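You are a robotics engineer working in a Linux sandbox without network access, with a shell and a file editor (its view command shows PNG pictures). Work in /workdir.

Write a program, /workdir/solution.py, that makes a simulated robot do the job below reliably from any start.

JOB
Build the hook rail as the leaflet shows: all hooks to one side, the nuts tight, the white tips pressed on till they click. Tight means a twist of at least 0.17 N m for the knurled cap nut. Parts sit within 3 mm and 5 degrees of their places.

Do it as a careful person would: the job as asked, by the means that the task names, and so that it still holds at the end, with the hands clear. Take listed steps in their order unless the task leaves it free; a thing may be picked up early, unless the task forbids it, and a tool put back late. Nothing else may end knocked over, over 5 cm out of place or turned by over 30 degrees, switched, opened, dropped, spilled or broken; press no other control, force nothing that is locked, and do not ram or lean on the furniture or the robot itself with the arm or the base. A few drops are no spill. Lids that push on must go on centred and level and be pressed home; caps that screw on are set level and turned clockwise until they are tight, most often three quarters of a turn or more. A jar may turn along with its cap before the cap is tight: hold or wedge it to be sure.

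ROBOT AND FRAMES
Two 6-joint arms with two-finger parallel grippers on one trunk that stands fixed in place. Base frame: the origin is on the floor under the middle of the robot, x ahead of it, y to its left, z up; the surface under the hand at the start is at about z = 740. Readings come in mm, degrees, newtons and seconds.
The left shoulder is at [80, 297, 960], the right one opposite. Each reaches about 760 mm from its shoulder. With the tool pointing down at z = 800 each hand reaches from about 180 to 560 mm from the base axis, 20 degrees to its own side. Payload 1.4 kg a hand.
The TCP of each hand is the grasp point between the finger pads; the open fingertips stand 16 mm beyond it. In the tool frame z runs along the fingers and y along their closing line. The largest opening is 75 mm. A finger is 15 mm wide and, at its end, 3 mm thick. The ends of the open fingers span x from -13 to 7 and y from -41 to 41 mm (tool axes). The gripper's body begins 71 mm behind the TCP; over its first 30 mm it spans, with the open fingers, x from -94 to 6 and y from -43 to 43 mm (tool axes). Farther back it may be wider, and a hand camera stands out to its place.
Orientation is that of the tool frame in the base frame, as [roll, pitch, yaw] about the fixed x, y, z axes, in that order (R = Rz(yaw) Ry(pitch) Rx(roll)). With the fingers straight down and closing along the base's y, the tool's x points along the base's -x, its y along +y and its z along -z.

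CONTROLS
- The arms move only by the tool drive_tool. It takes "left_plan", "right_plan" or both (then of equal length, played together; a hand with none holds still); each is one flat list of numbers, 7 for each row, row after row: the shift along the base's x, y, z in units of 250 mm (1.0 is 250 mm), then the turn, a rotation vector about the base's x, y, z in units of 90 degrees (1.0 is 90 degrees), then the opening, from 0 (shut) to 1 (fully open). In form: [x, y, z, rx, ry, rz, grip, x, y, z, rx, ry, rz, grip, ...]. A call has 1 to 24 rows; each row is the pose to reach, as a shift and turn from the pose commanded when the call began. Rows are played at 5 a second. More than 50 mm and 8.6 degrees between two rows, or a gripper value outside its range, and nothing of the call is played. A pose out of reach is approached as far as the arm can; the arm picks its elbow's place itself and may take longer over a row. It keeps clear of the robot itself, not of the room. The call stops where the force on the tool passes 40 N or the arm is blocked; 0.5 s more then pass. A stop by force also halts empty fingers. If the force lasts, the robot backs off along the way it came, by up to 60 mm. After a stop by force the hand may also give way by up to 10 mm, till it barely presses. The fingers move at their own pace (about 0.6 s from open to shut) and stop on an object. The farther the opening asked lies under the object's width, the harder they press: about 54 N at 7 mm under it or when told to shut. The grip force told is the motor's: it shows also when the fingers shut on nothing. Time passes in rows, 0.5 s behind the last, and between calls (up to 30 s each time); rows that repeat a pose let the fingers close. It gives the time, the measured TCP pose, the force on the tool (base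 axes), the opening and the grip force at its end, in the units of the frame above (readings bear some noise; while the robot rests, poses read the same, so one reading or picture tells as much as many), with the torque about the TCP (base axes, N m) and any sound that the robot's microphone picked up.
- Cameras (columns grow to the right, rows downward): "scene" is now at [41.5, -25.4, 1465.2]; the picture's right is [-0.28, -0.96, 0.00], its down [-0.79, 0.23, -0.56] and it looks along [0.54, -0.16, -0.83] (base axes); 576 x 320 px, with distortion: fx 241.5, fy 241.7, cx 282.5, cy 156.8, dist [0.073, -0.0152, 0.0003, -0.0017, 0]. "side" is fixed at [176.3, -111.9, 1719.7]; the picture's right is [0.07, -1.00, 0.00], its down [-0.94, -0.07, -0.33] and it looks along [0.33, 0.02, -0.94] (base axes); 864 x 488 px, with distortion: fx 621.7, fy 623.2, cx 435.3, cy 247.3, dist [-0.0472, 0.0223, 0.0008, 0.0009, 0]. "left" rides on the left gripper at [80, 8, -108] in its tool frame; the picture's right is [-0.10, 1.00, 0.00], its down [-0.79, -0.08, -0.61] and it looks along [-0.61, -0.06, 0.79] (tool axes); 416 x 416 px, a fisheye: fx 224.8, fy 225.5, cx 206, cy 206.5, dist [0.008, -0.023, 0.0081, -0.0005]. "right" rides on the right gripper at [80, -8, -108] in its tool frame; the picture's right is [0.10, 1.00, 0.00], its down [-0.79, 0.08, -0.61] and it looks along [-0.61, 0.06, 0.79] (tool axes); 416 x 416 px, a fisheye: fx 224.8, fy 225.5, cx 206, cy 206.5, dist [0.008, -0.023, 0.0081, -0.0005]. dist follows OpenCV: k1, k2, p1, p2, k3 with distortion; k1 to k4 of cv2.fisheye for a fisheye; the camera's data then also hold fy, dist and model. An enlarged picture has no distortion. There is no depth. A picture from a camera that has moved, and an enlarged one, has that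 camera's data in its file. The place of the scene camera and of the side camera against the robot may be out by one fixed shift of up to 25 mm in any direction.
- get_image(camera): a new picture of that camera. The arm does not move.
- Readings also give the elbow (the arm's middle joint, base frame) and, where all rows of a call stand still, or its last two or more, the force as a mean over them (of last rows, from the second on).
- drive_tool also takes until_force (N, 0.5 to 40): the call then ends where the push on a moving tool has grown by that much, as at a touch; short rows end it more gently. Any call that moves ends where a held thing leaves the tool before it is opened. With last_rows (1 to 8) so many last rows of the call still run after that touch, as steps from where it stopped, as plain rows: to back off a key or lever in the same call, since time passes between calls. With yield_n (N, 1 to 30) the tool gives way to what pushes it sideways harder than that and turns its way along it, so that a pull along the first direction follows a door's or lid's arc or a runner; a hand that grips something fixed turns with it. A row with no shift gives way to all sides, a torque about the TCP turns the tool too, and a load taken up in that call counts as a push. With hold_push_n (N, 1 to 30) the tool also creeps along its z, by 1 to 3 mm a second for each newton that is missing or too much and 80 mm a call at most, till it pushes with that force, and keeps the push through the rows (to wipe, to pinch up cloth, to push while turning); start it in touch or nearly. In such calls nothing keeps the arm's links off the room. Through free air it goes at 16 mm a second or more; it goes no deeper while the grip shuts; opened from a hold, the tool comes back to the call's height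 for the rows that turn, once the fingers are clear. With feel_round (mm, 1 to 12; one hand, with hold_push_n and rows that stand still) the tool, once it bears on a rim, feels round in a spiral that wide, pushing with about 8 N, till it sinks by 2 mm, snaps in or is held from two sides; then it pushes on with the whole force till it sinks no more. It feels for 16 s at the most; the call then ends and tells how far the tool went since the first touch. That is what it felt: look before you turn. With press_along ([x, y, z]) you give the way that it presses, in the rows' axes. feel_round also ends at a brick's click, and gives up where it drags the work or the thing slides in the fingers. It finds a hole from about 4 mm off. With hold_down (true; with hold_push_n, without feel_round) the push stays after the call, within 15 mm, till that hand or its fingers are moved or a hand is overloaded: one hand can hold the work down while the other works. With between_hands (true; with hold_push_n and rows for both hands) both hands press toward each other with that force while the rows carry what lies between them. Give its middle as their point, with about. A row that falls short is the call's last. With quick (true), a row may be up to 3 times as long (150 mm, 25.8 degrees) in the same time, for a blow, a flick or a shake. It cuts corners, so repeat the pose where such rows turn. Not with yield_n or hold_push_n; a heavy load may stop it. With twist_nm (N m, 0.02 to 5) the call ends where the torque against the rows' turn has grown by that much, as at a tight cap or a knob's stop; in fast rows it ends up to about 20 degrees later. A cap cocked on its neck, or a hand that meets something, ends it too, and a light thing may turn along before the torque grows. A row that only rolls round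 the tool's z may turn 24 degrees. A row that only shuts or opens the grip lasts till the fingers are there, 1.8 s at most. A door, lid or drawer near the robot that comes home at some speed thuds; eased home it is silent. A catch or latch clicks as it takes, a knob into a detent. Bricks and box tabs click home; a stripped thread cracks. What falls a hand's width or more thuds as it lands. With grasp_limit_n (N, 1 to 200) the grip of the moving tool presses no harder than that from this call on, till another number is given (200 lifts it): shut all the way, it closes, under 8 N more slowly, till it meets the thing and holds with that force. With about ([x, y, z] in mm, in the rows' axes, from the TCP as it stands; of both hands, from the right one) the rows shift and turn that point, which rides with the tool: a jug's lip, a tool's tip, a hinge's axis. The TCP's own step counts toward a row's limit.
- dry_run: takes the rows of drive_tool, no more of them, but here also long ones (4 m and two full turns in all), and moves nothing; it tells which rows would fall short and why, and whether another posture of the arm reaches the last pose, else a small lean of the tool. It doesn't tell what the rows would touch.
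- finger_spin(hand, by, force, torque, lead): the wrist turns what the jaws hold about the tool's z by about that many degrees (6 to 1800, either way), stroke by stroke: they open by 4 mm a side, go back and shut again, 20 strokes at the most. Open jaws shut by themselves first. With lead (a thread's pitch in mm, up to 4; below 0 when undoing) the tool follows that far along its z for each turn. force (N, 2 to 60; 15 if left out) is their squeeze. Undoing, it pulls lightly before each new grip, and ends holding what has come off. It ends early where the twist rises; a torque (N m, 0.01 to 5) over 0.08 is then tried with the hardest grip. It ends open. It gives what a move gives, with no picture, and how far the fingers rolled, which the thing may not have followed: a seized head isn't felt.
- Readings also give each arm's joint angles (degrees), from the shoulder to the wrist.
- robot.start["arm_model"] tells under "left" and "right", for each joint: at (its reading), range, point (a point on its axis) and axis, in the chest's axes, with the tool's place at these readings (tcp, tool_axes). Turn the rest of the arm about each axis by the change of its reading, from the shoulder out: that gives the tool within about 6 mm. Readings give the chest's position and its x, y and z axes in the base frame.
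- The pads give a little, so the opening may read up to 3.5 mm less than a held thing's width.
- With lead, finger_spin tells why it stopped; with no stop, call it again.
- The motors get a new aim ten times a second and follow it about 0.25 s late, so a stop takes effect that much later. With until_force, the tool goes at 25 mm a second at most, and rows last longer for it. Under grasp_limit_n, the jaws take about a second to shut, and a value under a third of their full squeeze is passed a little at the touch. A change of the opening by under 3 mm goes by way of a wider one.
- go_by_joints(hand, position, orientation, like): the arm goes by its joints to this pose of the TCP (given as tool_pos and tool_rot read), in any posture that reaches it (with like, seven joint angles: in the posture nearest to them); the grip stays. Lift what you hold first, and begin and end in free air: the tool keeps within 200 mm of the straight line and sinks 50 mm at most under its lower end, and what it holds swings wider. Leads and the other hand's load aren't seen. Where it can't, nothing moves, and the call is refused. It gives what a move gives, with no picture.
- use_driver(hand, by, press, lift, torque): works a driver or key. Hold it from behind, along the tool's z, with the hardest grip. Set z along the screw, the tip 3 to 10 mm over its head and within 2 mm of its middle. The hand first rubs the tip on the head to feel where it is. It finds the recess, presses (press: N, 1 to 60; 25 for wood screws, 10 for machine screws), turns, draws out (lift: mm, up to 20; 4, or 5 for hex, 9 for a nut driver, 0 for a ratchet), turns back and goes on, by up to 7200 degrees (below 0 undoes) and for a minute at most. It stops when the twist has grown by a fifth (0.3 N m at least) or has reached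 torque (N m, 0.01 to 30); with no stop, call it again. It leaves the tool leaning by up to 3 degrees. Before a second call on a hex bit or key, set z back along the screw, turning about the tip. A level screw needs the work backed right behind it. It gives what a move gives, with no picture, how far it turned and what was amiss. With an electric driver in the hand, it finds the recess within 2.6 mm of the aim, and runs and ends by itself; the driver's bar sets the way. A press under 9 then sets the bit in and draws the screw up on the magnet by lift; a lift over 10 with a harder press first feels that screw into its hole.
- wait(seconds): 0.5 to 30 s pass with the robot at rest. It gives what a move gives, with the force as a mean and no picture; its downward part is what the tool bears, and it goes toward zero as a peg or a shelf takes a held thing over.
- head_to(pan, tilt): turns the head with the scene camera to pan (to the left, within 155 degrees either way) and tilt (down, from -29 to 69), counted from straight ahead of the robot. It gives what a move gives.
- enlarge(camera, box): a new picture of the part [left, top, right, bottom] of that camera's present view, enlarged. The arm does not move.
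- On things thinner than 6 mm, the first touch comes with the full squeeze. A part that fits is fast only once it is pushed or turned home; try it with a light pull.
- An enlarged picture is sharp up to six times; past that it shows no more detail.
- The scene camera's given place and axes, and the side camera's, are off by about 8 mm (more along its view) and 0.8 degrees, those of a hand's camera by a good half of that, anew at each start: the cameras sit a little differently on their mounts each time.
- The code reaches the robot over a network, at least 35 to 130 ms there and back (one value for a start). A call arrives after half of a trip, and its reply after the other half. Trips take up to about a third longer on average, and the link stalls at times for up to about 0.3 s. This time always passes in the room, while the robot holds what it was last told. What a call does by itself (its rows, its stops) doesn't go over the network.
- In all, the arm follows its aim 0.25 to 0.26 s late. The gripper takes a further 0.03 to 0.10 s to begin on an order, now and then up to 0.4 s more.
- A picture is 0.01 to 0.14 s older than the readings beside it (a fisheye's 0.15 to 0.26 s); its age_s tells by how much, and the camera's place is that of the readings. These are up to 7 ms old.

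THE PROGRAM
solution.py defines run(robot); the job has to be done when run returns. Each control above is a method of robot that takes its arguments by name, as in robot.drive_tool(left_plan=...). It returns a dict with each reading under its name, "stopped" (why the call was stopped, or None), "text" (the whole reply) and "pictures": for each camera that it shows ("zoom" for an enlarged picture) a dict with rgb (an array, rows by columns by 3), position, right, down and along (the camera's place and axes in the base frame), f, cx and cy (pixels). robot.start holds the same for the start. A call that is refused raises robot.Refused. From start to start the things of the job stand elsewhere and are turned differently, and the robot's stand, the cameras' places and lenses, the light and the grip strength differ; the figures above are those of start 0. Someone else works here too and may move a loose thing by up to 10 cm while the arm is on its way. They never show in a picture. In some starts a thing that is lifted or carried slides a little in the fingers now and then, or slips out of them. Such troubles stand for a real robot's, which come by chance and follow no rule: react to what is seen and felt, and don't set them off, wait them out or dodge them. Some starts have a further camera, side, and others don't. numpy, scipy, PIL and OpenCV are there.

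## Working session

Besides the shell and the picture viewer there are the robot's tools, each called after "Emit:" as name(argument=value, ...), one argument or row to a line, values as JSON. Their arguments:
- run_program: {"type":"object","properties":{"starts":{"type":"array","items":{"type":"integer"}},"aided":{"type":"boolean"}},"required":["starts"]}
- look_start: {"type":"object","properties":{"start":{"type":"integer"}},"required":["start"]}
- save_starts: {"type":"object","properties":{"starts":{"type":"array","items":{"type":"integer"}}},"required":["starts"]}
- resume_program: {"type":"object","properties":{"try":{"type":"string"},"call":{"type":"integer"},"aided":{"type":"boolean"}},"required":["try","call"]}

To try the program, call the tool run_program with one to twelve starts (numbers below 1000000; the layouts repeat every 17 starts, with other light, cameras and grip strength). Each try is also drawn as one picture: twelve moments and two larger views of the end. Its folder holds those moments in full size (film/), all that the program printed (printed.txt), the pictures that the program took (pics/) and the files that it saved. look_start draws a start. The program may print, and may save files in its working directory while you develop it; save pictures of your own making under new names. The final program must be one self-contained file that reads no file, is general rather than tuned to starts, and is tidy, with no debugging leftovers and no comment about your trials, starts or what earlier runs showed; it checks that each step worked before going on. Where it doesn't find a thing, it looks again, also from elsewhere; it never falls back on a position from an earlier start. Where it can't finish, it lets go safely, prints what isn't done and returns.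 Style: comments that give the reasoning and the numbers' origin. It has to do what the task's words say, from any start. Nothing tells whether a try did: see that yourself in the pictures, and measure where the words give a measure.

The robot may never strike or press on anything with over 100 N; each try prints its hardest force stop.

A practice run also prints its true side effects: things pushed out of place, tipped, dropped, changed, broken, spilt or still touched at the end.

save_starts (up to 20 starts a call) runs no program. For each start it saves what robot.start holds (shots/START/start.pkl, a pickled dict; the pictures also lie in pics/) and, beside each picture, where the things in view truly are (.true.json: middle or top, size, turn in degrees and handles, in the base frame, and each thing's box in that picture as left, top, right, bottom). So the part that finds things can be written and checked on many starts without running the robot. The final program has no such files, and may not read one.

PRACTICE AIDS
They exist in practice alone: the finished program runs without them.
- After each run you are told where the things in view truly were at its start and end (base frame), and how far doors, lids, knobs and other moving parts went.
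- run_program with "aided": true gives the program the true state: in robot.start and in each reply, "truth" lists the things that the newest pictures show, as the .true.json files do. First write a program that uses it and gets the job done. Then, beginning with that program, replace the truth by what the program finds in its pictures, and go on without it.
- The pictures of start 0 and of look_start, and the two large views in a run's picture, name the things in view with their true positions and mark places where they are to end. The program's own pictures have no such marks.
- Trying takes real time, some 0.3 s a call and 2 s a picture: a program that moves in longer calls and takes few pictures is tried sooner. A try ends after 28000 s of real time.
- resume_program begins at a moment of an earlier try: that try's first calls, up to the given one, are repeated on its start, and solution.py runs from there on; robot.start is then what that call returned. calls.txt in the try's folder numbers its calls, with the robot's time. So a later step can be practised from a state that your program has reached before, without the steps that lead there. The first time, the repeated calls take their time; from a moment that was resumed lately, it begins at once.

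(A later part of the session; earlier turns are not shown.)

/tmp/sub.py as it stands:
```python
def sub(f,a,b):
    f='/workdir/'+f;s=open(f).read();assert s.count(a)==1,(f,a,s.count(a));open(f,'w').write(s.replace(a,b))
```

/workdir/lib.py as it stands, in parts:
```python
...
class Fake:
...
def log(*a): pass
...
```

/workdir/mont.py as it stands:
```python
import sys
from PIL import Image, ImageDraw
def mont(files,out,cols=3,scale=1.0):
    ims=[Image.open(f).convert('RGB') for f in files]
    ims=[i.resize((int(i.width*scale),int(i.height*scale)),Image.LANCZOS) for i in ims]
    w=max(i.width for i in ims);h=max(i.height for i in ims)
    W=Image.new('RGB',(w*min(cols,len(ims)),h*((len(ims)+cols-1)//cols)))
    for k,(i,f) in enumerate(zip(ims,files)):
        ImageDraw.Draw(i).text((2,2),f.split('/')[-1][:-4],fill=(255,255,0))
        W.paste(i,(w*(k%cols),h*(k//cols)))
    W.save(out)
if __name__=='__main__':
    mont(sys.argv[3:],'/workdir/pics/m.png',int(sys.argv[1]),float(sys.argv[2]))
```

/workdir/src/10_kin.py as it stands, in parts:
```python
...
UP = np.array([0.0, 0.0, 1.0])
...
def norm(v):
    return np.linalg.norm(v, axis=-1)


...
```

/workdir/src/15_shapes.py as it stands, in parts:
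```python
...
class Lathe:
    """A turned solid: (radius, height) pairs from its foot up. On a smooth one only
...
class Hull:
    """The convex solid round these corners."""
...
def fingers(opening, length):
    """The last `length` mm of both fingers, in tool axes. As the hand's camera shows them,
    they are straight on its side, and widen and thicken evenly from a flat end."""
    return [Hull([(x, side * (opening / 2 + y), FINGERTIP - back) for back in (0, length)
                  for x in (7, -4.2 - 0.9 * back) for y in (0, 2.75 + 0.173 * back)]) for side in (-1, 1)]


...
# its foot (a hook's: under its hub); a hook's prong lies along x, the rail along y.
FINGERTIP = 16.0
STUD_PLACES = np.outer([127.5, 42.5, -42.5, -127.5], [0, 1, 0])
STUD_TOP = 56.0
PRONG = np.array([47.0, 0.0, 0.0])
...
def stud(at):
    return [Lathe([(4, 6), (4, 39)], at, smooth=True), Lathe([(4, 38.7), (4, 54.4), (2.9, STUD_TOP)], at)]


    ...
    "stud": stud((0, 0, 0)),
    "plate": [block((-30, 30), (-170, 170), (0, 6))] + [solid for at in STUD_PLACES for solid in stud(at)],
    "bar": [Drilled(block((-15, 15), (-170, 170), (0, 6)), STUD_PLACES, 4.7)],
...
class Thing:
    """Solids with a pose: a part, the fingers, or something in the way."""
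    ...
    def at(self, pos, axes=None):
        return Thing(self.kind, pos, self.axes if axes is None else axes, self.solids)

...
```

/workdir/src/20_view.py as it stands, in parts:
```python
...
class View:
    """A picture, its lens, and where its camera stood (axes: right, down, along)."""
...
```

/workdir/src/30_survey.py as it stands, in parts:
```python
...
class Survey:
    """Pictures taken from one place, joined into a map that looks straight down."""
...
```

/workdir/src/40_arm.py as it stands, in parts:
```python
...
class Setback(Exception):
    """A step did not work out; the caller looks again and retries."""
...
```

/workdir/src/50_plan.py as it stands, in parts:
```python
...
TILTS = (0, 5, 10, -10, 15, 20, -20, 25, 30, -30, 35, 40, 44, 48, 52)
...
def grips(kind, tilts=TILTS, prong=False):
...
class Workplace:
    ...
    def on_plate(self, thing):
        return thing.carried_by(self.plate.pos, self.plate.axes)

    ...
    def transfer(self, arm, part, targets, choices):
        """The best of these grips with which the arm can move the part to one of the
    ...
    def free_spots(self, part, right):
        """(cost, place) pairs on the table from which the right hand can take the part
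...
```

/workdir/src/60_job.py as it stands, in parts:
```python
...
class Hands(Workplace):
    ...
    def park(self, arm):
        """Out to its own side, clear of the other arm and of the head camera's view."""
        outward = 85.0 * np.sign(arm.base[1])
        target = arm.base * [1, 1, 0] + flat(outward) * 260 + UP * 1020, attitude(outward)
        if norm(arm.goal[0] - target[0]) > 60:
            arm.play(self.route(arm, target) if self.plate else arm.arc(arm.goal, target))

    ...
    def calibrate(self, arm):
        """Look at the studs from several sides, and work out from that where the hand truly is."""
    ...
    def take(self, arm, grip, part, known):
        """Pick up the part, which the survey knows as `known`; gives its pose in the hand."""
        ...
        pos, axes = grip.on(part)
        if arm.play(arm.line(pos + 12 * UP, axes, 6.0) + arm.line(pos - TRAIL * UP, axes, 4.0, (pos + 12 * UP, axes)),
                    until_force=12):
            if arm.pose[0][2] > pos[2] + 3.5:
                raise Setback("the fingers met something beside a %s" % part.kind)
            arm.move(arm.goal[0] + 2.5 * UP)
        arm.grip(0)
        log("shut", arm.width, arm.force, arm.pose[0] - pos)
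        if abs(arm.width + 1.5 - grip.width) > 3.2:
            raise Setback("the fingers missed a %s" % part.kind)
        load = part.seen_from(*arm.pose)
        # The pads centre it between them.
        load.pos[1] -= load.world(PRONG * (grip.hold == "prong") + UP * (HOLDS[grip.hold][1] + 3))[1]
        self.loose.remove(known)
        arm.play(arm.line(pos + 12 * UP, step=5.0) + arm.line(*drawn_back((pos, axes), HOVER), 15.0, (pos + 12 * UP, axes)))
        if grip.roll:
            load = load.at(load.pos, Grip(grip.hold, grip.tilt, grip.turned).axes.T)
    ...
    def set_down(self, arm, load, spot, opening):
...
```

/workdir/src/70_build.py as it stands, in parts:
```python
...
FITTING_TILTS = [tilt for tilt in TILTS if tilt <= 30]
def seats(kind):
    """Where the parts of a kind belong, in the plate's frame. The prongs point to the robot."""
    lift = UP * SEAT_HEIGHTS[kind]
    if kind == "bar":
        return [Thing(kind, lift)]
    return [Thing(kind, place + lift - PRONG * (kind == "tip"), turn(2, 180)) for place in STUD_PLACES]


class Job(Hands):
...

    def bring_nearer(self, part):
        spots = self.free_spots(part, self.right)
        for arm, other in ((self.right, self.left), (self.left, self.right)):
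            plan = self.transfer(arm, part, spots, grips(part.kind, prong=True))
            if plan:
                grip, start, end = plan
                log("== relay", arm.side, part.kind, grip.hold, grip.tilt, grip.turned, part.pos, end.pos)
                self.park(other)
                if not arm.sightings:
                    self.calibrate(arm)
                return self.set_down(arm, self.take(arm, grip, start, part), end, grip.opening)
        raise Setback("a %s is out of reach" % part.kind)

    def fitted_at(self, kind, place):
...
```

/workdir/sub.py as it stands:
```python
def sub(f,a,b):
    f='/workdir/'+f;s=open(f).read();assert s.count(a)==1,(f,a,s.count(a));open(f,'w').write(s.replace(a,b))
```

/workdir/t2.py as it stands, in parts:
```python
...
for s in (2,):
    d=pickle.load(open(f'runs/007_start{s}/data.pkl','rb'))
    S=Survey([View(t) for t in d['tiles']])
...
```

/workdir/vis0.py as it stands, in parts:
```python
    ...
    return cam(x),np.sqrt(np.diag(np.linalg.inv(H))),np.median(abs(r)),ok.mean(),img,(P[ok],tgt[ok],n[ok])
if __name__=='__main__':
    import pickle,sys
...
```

Emit:
resume_program(
  try="017_start1",
  call=345,
  aided=true,
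)

```text
start 1: the program ran to its end; ended at 677 s after 51 calls; force stops 0; side effects: hr tip3 is still touched; picture: runs/018_start1/film.png
truly, at the start (base frame, mm): wall plate middle [407.0, -201.0, 768.0], turned -89.0 degrees; face bar middle [483.0, -127.0, 757.0], turned -89.0 degrees; rail spacer middle [433.0, 20.0, 748.0], turned -17.0 degrees; rail hook middle [242.0, -442.0, 760.0], turned 63.0 degrees; rail spacer middle [548.0, -53.0, 748.0], turned -172.0 degrees; rail hook middle [492.0, -555.0, 760.0], turned -179.0 degrees; rail spacer middle [303.0, 52.0, 748.0], turned -90.0 degrees; rail hook middle [408.0, -443.0, 760.0], turned 168.0 degrees; rail spacer middle [470.0, 80.0, 748.0], turned 111.0 degrees; rail hook middle [239.0, -350.0, 760.0], turned -34.0 degrees; knurled cap nut middle [241.0, -71.0, 751.0], turned 38.0 degrees; hook tip middle [295.0, -113.0, 748.0], turned -74.0 degrees; knurled cap nut middle [600.0, 71.0, 751.0], turned -148.0 degrees; hook tip middle [190.0, -32.0, 748.0], turned -166.0 degrees; knurled cap nut middle [380.0, 220.0, 751.0], turned 11.0 degrees; hook tip middle [221.0, -525.0, 748.0], turned -110.0 degrees
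truly, at the end (base frame, mm): wall plate middle [407.0, -200.0, 769.0], turned -90.0 degrees; face bar middle [407.0, -200.0, 769.0], turned -90.0 degrees; rail hook middle [389.0, -158.0, 786.0], turned -88.0 degrees; rail hook middle [391.0, -328.0, 786.0], turned -88.0 degrees; rail hook middle [390.0, -243.0, 786.0], turned -89.0 degrees; rail spacer middle [409.0, -327.0, 757.0], turned 171.0 degrees; rail hook middle [388.0, -72.0, 786.0], turned -90.0 degrees; knurled cap nut middle [241.0, -71.0, 751.0], turned 38.0 degrees; hook tip middle [295.0, -113.0, 748.0], turned -74.0 degrees; knurled cap nut middle [600.0, 71.0, 751.0], turned -148.0 degrees; hook tip middle [190.0, -32.0, 748.0], turned -166.0 degrees; knurled cap nut middle [380.0, 220.0, 751.0], turned 11.0 degrees; hook tip middle [221.0, -525.0, 748.0], turned -110.0 degrees; knurled cap nut middle [405.0, -157.0, 796.0], turned -117.0 degrees; hook tip middle [357.0, -159.0, 801.0], turned 106.0 degrees; bar rest middle [483.0, -127.0, 747.0], turned -89.0 degrees
```

```bash
cd /workdir; cut -c1-330 runs/018_start1/log.txt; python3 mont.py 4 0.75 runs/018_start1/v*.jpg
```

```text
== fetch tip 0 0.00 0.00 [ 310.3 -261.9  740. ] 30.93 632.70
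  settle [-5.  -4.6  4.2] [  2.9   1.5 -80.9]
look tip [ 2.  -0.8 -0.3] [ 1.9 -0.7 -0. ] 0.00 0.89
  settle [-1.3  0.2  0.6] [ 0.4  0.2 -8.1]
look tip [-1.2  1.1 -0.5] [-1.   0.8  0.5] 0.00 1.00
shut 13.60 [ 0.2 -0.4  0.6] [ 0.3 -1.1  0.1]
held 13.60 [0.3 0.2 0.4] [ 1.1 -0.4  0. ] 1.00
  settle [ 0.7 -0.3  0.3] [-0.  -0.1 -0.7]
held 13.60 [ 0.5 -0.  -0.6] [-1.   0.8 -0.1] 0.93
pin [3.6 1.  0.3] 0.47
touch -1.79 [1.9 0.3 2.5]
  settle [ 0.2 -0.2 -0.8] [ 0.3  0.  -0.3]
STATE over 662.60 call 20 {'drive_tool': [15, 56.59999999999999], 'enlarge': [5, 6.3999999999999995]}
touch depth 3.42 aim 3.54 [-2.7  0.3  0.5] [-0.01, 0.01, -0.03] 13.60 ["stopped in row 5 (right hand): the force on the tool changed by as much as was asked; the commanded pose now lies on the row's line, as far along as the tool got"] [('plate', [408.0, -200.0, 768.0], -90.0, 0), ('k tip', [361.0, -159.0, 808.0], 106.0, 0)]
STATE tip 664.20 call 21 {'drive_tool': [16, 60.29999999999999], 'enlarge': [5, 6.3999999999999995]}
(["stopped in row 5 (right hand): the force on the tool changed by as much as was asked; the commanded pose now lies on the row's line, as far along as the tool got"], ['stopped', 'text', 'stopped in row 5 (right hand)', 'truth', 'pictures'])
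push depth 3.83 aim 4.75 [ 0.8 -0.2  0.9] [-0.01, 0.02, 0.0] 13.60 [] [('plate', [408.0, -200.0, 768.0], -90.0, 0), ('k tip', [361.0, -159.0, 808.0], 106.0, 0)]
push depth 3.93 aim 5.96 [-1.6 -0.9  0.9] [-0.01, 0.01, -0.02] 13.60 [] [('plate', [408.0, -200.0, 768.0], -90.0, 0), ('k tip', [361.0, -159.0, 808.0], 106.0, 0)]
push depth 4.61 aim 7.16 [-0.5 -0.2  4.8] [-0.01, 0.06, 0.02] 13.60 [] [('plate', [408.0, -200.0, 768.0], -90.0, 0), ('k tip', [360.0, -159.0, 807.0], 106.0, 0)]
push depth 5.50 aim 8.37 [2.2 1.2 6.5] [-0.03, 0.03, 0.02] 13.60 [] [('plate', [408.0, -200.0, 768.0], -90.0, 0), ('k tip', [360.0, -159.0, 807.0], 106.0, 0)]
push depth 5.90 aim 9.58 [ 0.7 -0.4  7.2] [0.01, 0.03, 0.04] 13.60 [] [('plate', [408.0, -200.0, 768.0], -90.0, 0), ('k tip', [360.0, -159.0, 807.0], 106.0, 0)]
push depth 6.20 aim 10.79 [-0.5 -0.1  8.3] [0.0, 0.06, -0.03] 13.60 [] [('plate', [408.0, -200.0, 768.0], -90.0, 0), ('k tip', [360.0, -159.0, 806.0], 106.0, 0)]
push depth 8.37 aim 12.00 [-1.3 -0.3  6.8] [0.01, 0.04, 0.02] 13.60 [] [('plate', [408.0, -200.0, 768.0], -90.0, 0), ('k tip', [360.0, -159.0, 804.0], 106.0, 0)]
push depth 9.18 aim 13.21 [0.7 0.1 6.5] [0.0, 0.04, -0.01] 13.60 ['heard: snap'] [('plate', [408.0, -200.0, 768.0], -90.0, 0), ('k tip', [360.0, -159.0, 803.0], 106.0, 0)]
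push depth 10.19 aim 14.41 [1.4 1.2 8.8] [-0.01, 0.06, -0.01] 13.60 [] [('plate', [408.0, -200.0, 768.0], -90.0, 0), ('k tip', [360.0, -159.0, 802.0], 106.0, 0)]
push depth 10.59 aim 15.62 [-0.5 -0.2 10.2] [0.04, 0.04, 0.01] 13.60 [] [('plate', [408.0, -200.0, 768.0], -90.0, 0), ('k tip', [360.0, -159.0, 802.0], 106.0, 0)]
push depth 10.96 aim 16.83 [-2.  -0.1 14.1] [-0.05, 0.0, 0.04] 13.60 [] [('plate', [408.0, -200.0, 768.0], -90.0, 0), ('k tip', [360.0, -159.0, 802.0], 106.0, 0)]
push depth 11.14 aim 18.04 [-1.2 -0.2 13.7] [0.0, 0.02, -0.01] 13.60 [] [('plate', [408.0, -200.0, 768.0], -90.0, 0), ('k tip', [360.0, -159.0, 802.0], 106.0, 0)]
push depth 11.39 aim 19.25 [ 0.1  0.4 13.8] [-0.02, -0.02, 0.04] 13.60 [] [('plate', [408.0, -200.0, 769.0], -90.0, 1), ('k tip', [359.0, -159.0, 801.0], 106.0, 0)]
push depth 12.40 aim 20.45 [-1.5  1.3 15.5] [-0.05, -0.03, -0.03] 13.60 [] [('plate', [407.0, -200.0, 769.0], -90.0, 3), ('k tip', [357.0, -159.0, 801.0], 106.0, 1)]
```

View /workdir/pics/m.png

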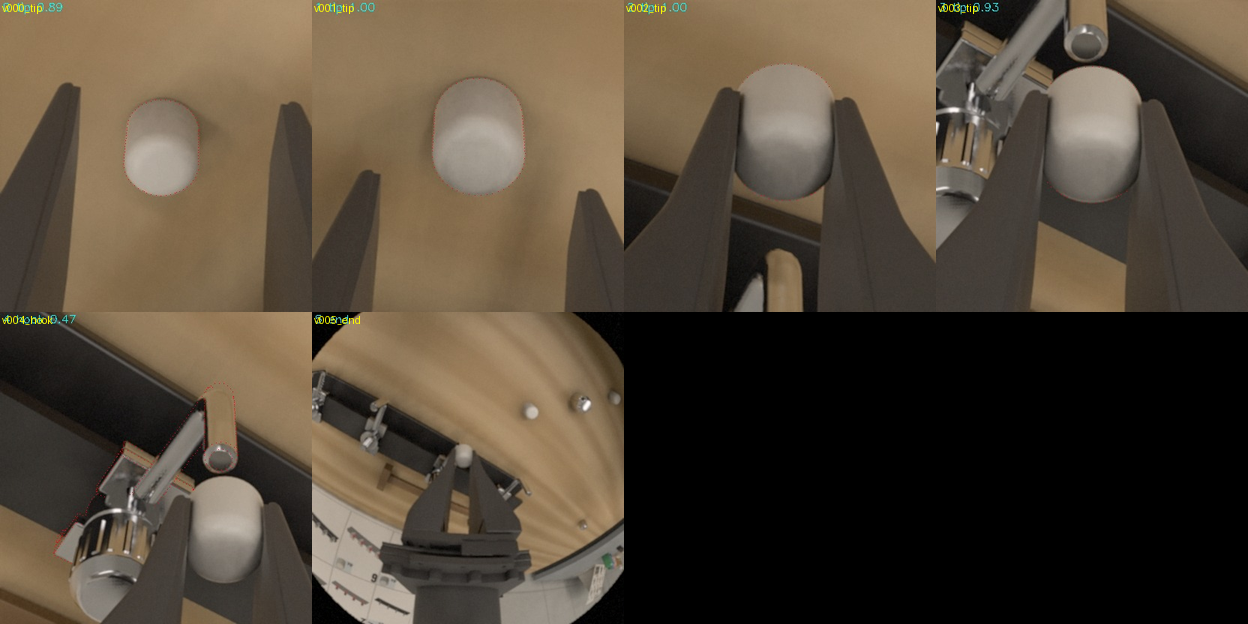

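```bash
cd /workdir
python3 - <<'E'
from sub import sub
sub('src/15_shapes.py','''    return [Hull([(x, side * (opening / 2 + y), FINGERTIP - back) for back in (0, length)''','''    return [Hull([(x, side * ((opening + PAD_GIVE) / 2 + y), FINGERTIP - back) for back in (0, length)''')
sub('src/15_shapes.py','FINGERTIP = 16.0\n','FINGERTIP = 16.0\nPAD_GIVE = 1.3           # the opening reads this much under the gap between the fingers\n')
sub('src/15_shapes.py','Lathe([(4, 6), (4, 39)]','Lathe([(4, 8), (4, 39)]')
sub('src/15_shapes.py','(-170, 170), (0, 6))] + [solid','(-170, 170), (0, 8))] + [solid')
sub('src/60_job.py','arm.width + 1.5 - grip.width','arm.width + PAD_GIVE - grip.width')
E
ls -la /tmp/worlds.pkl; cat > tplan.py <<'E'
from lib import *
import time
def world(s):
    d=pickle.load(open(f'runs/007_start{s}/data.pkl','rb'));w=pickle.load(open('/tmp/worlds.pkl','rb'))[s]
    P=Job(Fake(d['start']));R,L=P.right,P.left
    R.errors[6:9]=L.errors[6:9]=w['off']
    P.map=Survey([View(t) for t in d['tiles']])
    T=[Thing(*t) for t in w['things']];P.plate=T[-2];bar=T[-1];P.loose=T[:-2]+[bar];P.leaflet=Thing('leaflet',*w['leaf'][:2],[Hull(np.unique(w['leaf'][2],axis=0))])
    return P
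def go(s):
    P=world(s);R,L=P.right,P.left
    t0=time.time();print('start',s,end=' ')
    for kind in ('spacer','bar','hook','nut','tip'):
        out=[]
        for seat in seats(kind):
            tg=P.on_plate(seat)
            c=sorted([p for p in P.loose if p.kind==kind],key=lambda p:norm(p.pos-R.base))
            if not c: continue
            part=c[0];txt=''
            for n in range(3):
                r=P.transfer(R,part,[(0,tg)],grips(kind,FITTING_TILTS))
                if r: txt+='F%d'%r[0].tilt+('(%d,%d)'%(r[0].turned,r[0].roll) if kind=='bar' else '');break
                if kind=='bar': txt+='NONE';break
                r=P.relay(part) if hasattr(P,'relay') else None
                if not r: txt+='NONE'+str(part.pos.round());break
                A,g,_,end=r
                txt+='%s%s%d>'%(A.side[0],'p'*(g.hold=='prong'),g.tilt);P.loose.remove(part);part=end;P.loose.append(part)
            if kind=='nut' and hasattr(P,'spanner'):
                g,a,b=P.spanner(tg.at(tg.pos+7*UP));txt+='[%d:%d]'%(g.tilt,a-b)
            P.loose.remove(part);P.fitted.append(tg);out.append(txt)
        print('|',kind,*out,end=' ')
    print(round(time.time()-t0),flush=True)
if __name__=='__main__':
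    for s in map(int,sys.argv[1:]): go(s)
E
python3 - <<'E'
from sub import sub
sub('src/70_build.py','''    def bring_nearer(self, part):
        spots = self.free_spots(part, self.right)
        for arm, other in ((self.right, self.left), (self.left, self.right)):
            plan = self.transfer(arm, part, spots, grips(part.kind, prong=True))
            if plan:
                grip, start, end = plan
                log("== relay", arm.side, part.kind, grip.hold, grip.tilt, grip.turned, part.pos, end.pos)
                self.park(other)
                if not arm.sightings:
                    self.calibrate(arm)
                return self.set_down(arm, self.take(arm, grip, start, part), end, grip.opening)
        raise Setback("a %s is out of reach" % part.kind)
''','''    def relay(self, part):
        spots = self.free_spots(part, self.right)
        for arm, tilts in ((self.right, [t for t in TILTS if t <= 40]), (self.left, TILTS), (self.right, [t for t in TILTS if t > 40])):
            plan = self.transfer(arm, part, spots, grips(part.kind, tilts, prong=True))
            if plan:
                return (arm, *plan)
''')
E
python3 -m cProfile -s cumtime tplan.py 1 3 2>&1 | head -45 | cut -c1-260
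```

```text
-rw-r--r-- 1 agent agent 45123 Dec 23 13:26 /tmp/worlds.pkl
start 1 | spacer r0>r0>r0> r0>r0>r0> r-10>r0>r0> r20>r0>r0> | bar F0(90,0) | hook F0 rp0>F0 F0 F10 | nut F0 F0 F30 l30>F0 | tip F0 F0 F0 F-20 85
         38678486 function calls (38661902 primitive calls) in 87.763 seconds

   Ordered by: cumulative time

   ncalls  tottime  percall  cumtime  percall filename:lineno(function)
    528/1    0.004    0.000   87.767   87.767 {built-in method builtins.exec}
        1    0.001    0.001   87.767   87.767 tplan.py:1(<module>)
        2    0.003    0.001   87.138   43.569 tplan.py:10(go)
       14    0.000    0.000   51.999    3.714 70_build.py:39(relay)
       14    0.028    0.002   50.954    3.640 50_plan.py:124(free_spots)
      625    0.348    0.001   48.688    0.078 30_survey.py:122(bare)
       42    0.003    0.000   34.468    0.821 50_plan.py:101(transfer)
      836    0.051    0.000   34.454    0.041 50_plan.py:84(best_place)
     2825    0.147    0.000   34.092    0.012 50_plan.py:73(has_room)
     5449    1.008    0.000   32.672    0.006 40_arm.py:257(clearance)
      625    0.069    0.000   31.405    0.050 30_survey.py:25(morph)
      625   31.258    0.050   31.258    0.050 {morphologyEx}
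  1326200   18.442    0.000   18.442    0.000 {method 'reduce' of 'numpy.ufunc' objects}
    46424    5.453    0.000   14.452    0.000 15_shapes.py:55(__init__)
     5449    0.143    0.000   13.559    0.002 40_arm.py:242(shape)
   179086    0.636    0.000   12.697    0.000 15_shapes.py:150(gap)
    47050    0.020    0.000   12.350    0.000 _methods.py:57(_any)
      625    0.007    0.000   12.275    0.020 {method 'any' of 'numpy.ndarray' objects}
   179086    0.476    0.000   12.061    0.000 {built-in method _functools.reduce}
   912373    0.285    0.000   11.585    0.000 15_shapes.py:153(<genexpr>)
   589782    2.244    0.000    8.677    0.000 _arraysetops_impl.py:663(intersect1d)
   452795    2.262    0.000    6.310    0.000 15_shapes.py:62(gap)
  1179567    0.896    0.000    5.951    0.000 _arraysetops_impl.py:145(unique)
    19178    0.050    0.000    5.713    0.000 15_shapes.py:86(block)
     3551    0.015    0.000    5.384    0.002 functools.py:1009(__get__)
     3551    0.056    0.000    5.367    0.002 15_shapes.py:159(skin)
   280492    2.009    0.000    4.794    0.000 15_shapes.py:27(gap)
  1179567    2.085    0.000    4.610    0.000 _arraysetops_impl.py:348(_unique1d)
      625    4.388    0.007    4.388    0.007 {distanceTransform}
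   452795    0.150    0.000    4.048    0.000 {method 'max' of 'numpy.ndarray' objects}
   499219    0.107    0.000    3.968    0.000 _methods.py:41(_amax)
   538366    1.790    0.000    3.413    0.000 _linalg.py:2623(norm)
   451676    0.304    0.000    3.399    0.000 10_kin.py:22(norm)
     5449    0.050    0.000    3.096    0.001 15_shapes.py:90(fingers)
    65820    0.549    0.000    2.877    0.000 15_shapes.py:7(segment)
     9992    0.558    0.000    2.865    0.000 15_shapes.py:33(edges)
     4409    0.088    0.000    2.390    0.001 15_shapes.py:65(edges)
    17793    0.015    0.000    1.936    0.000 {built-in method builtins.min}
    12578    0.014    0.000    1.916    0.000 50_plan.py:136(<genexpr>)
```

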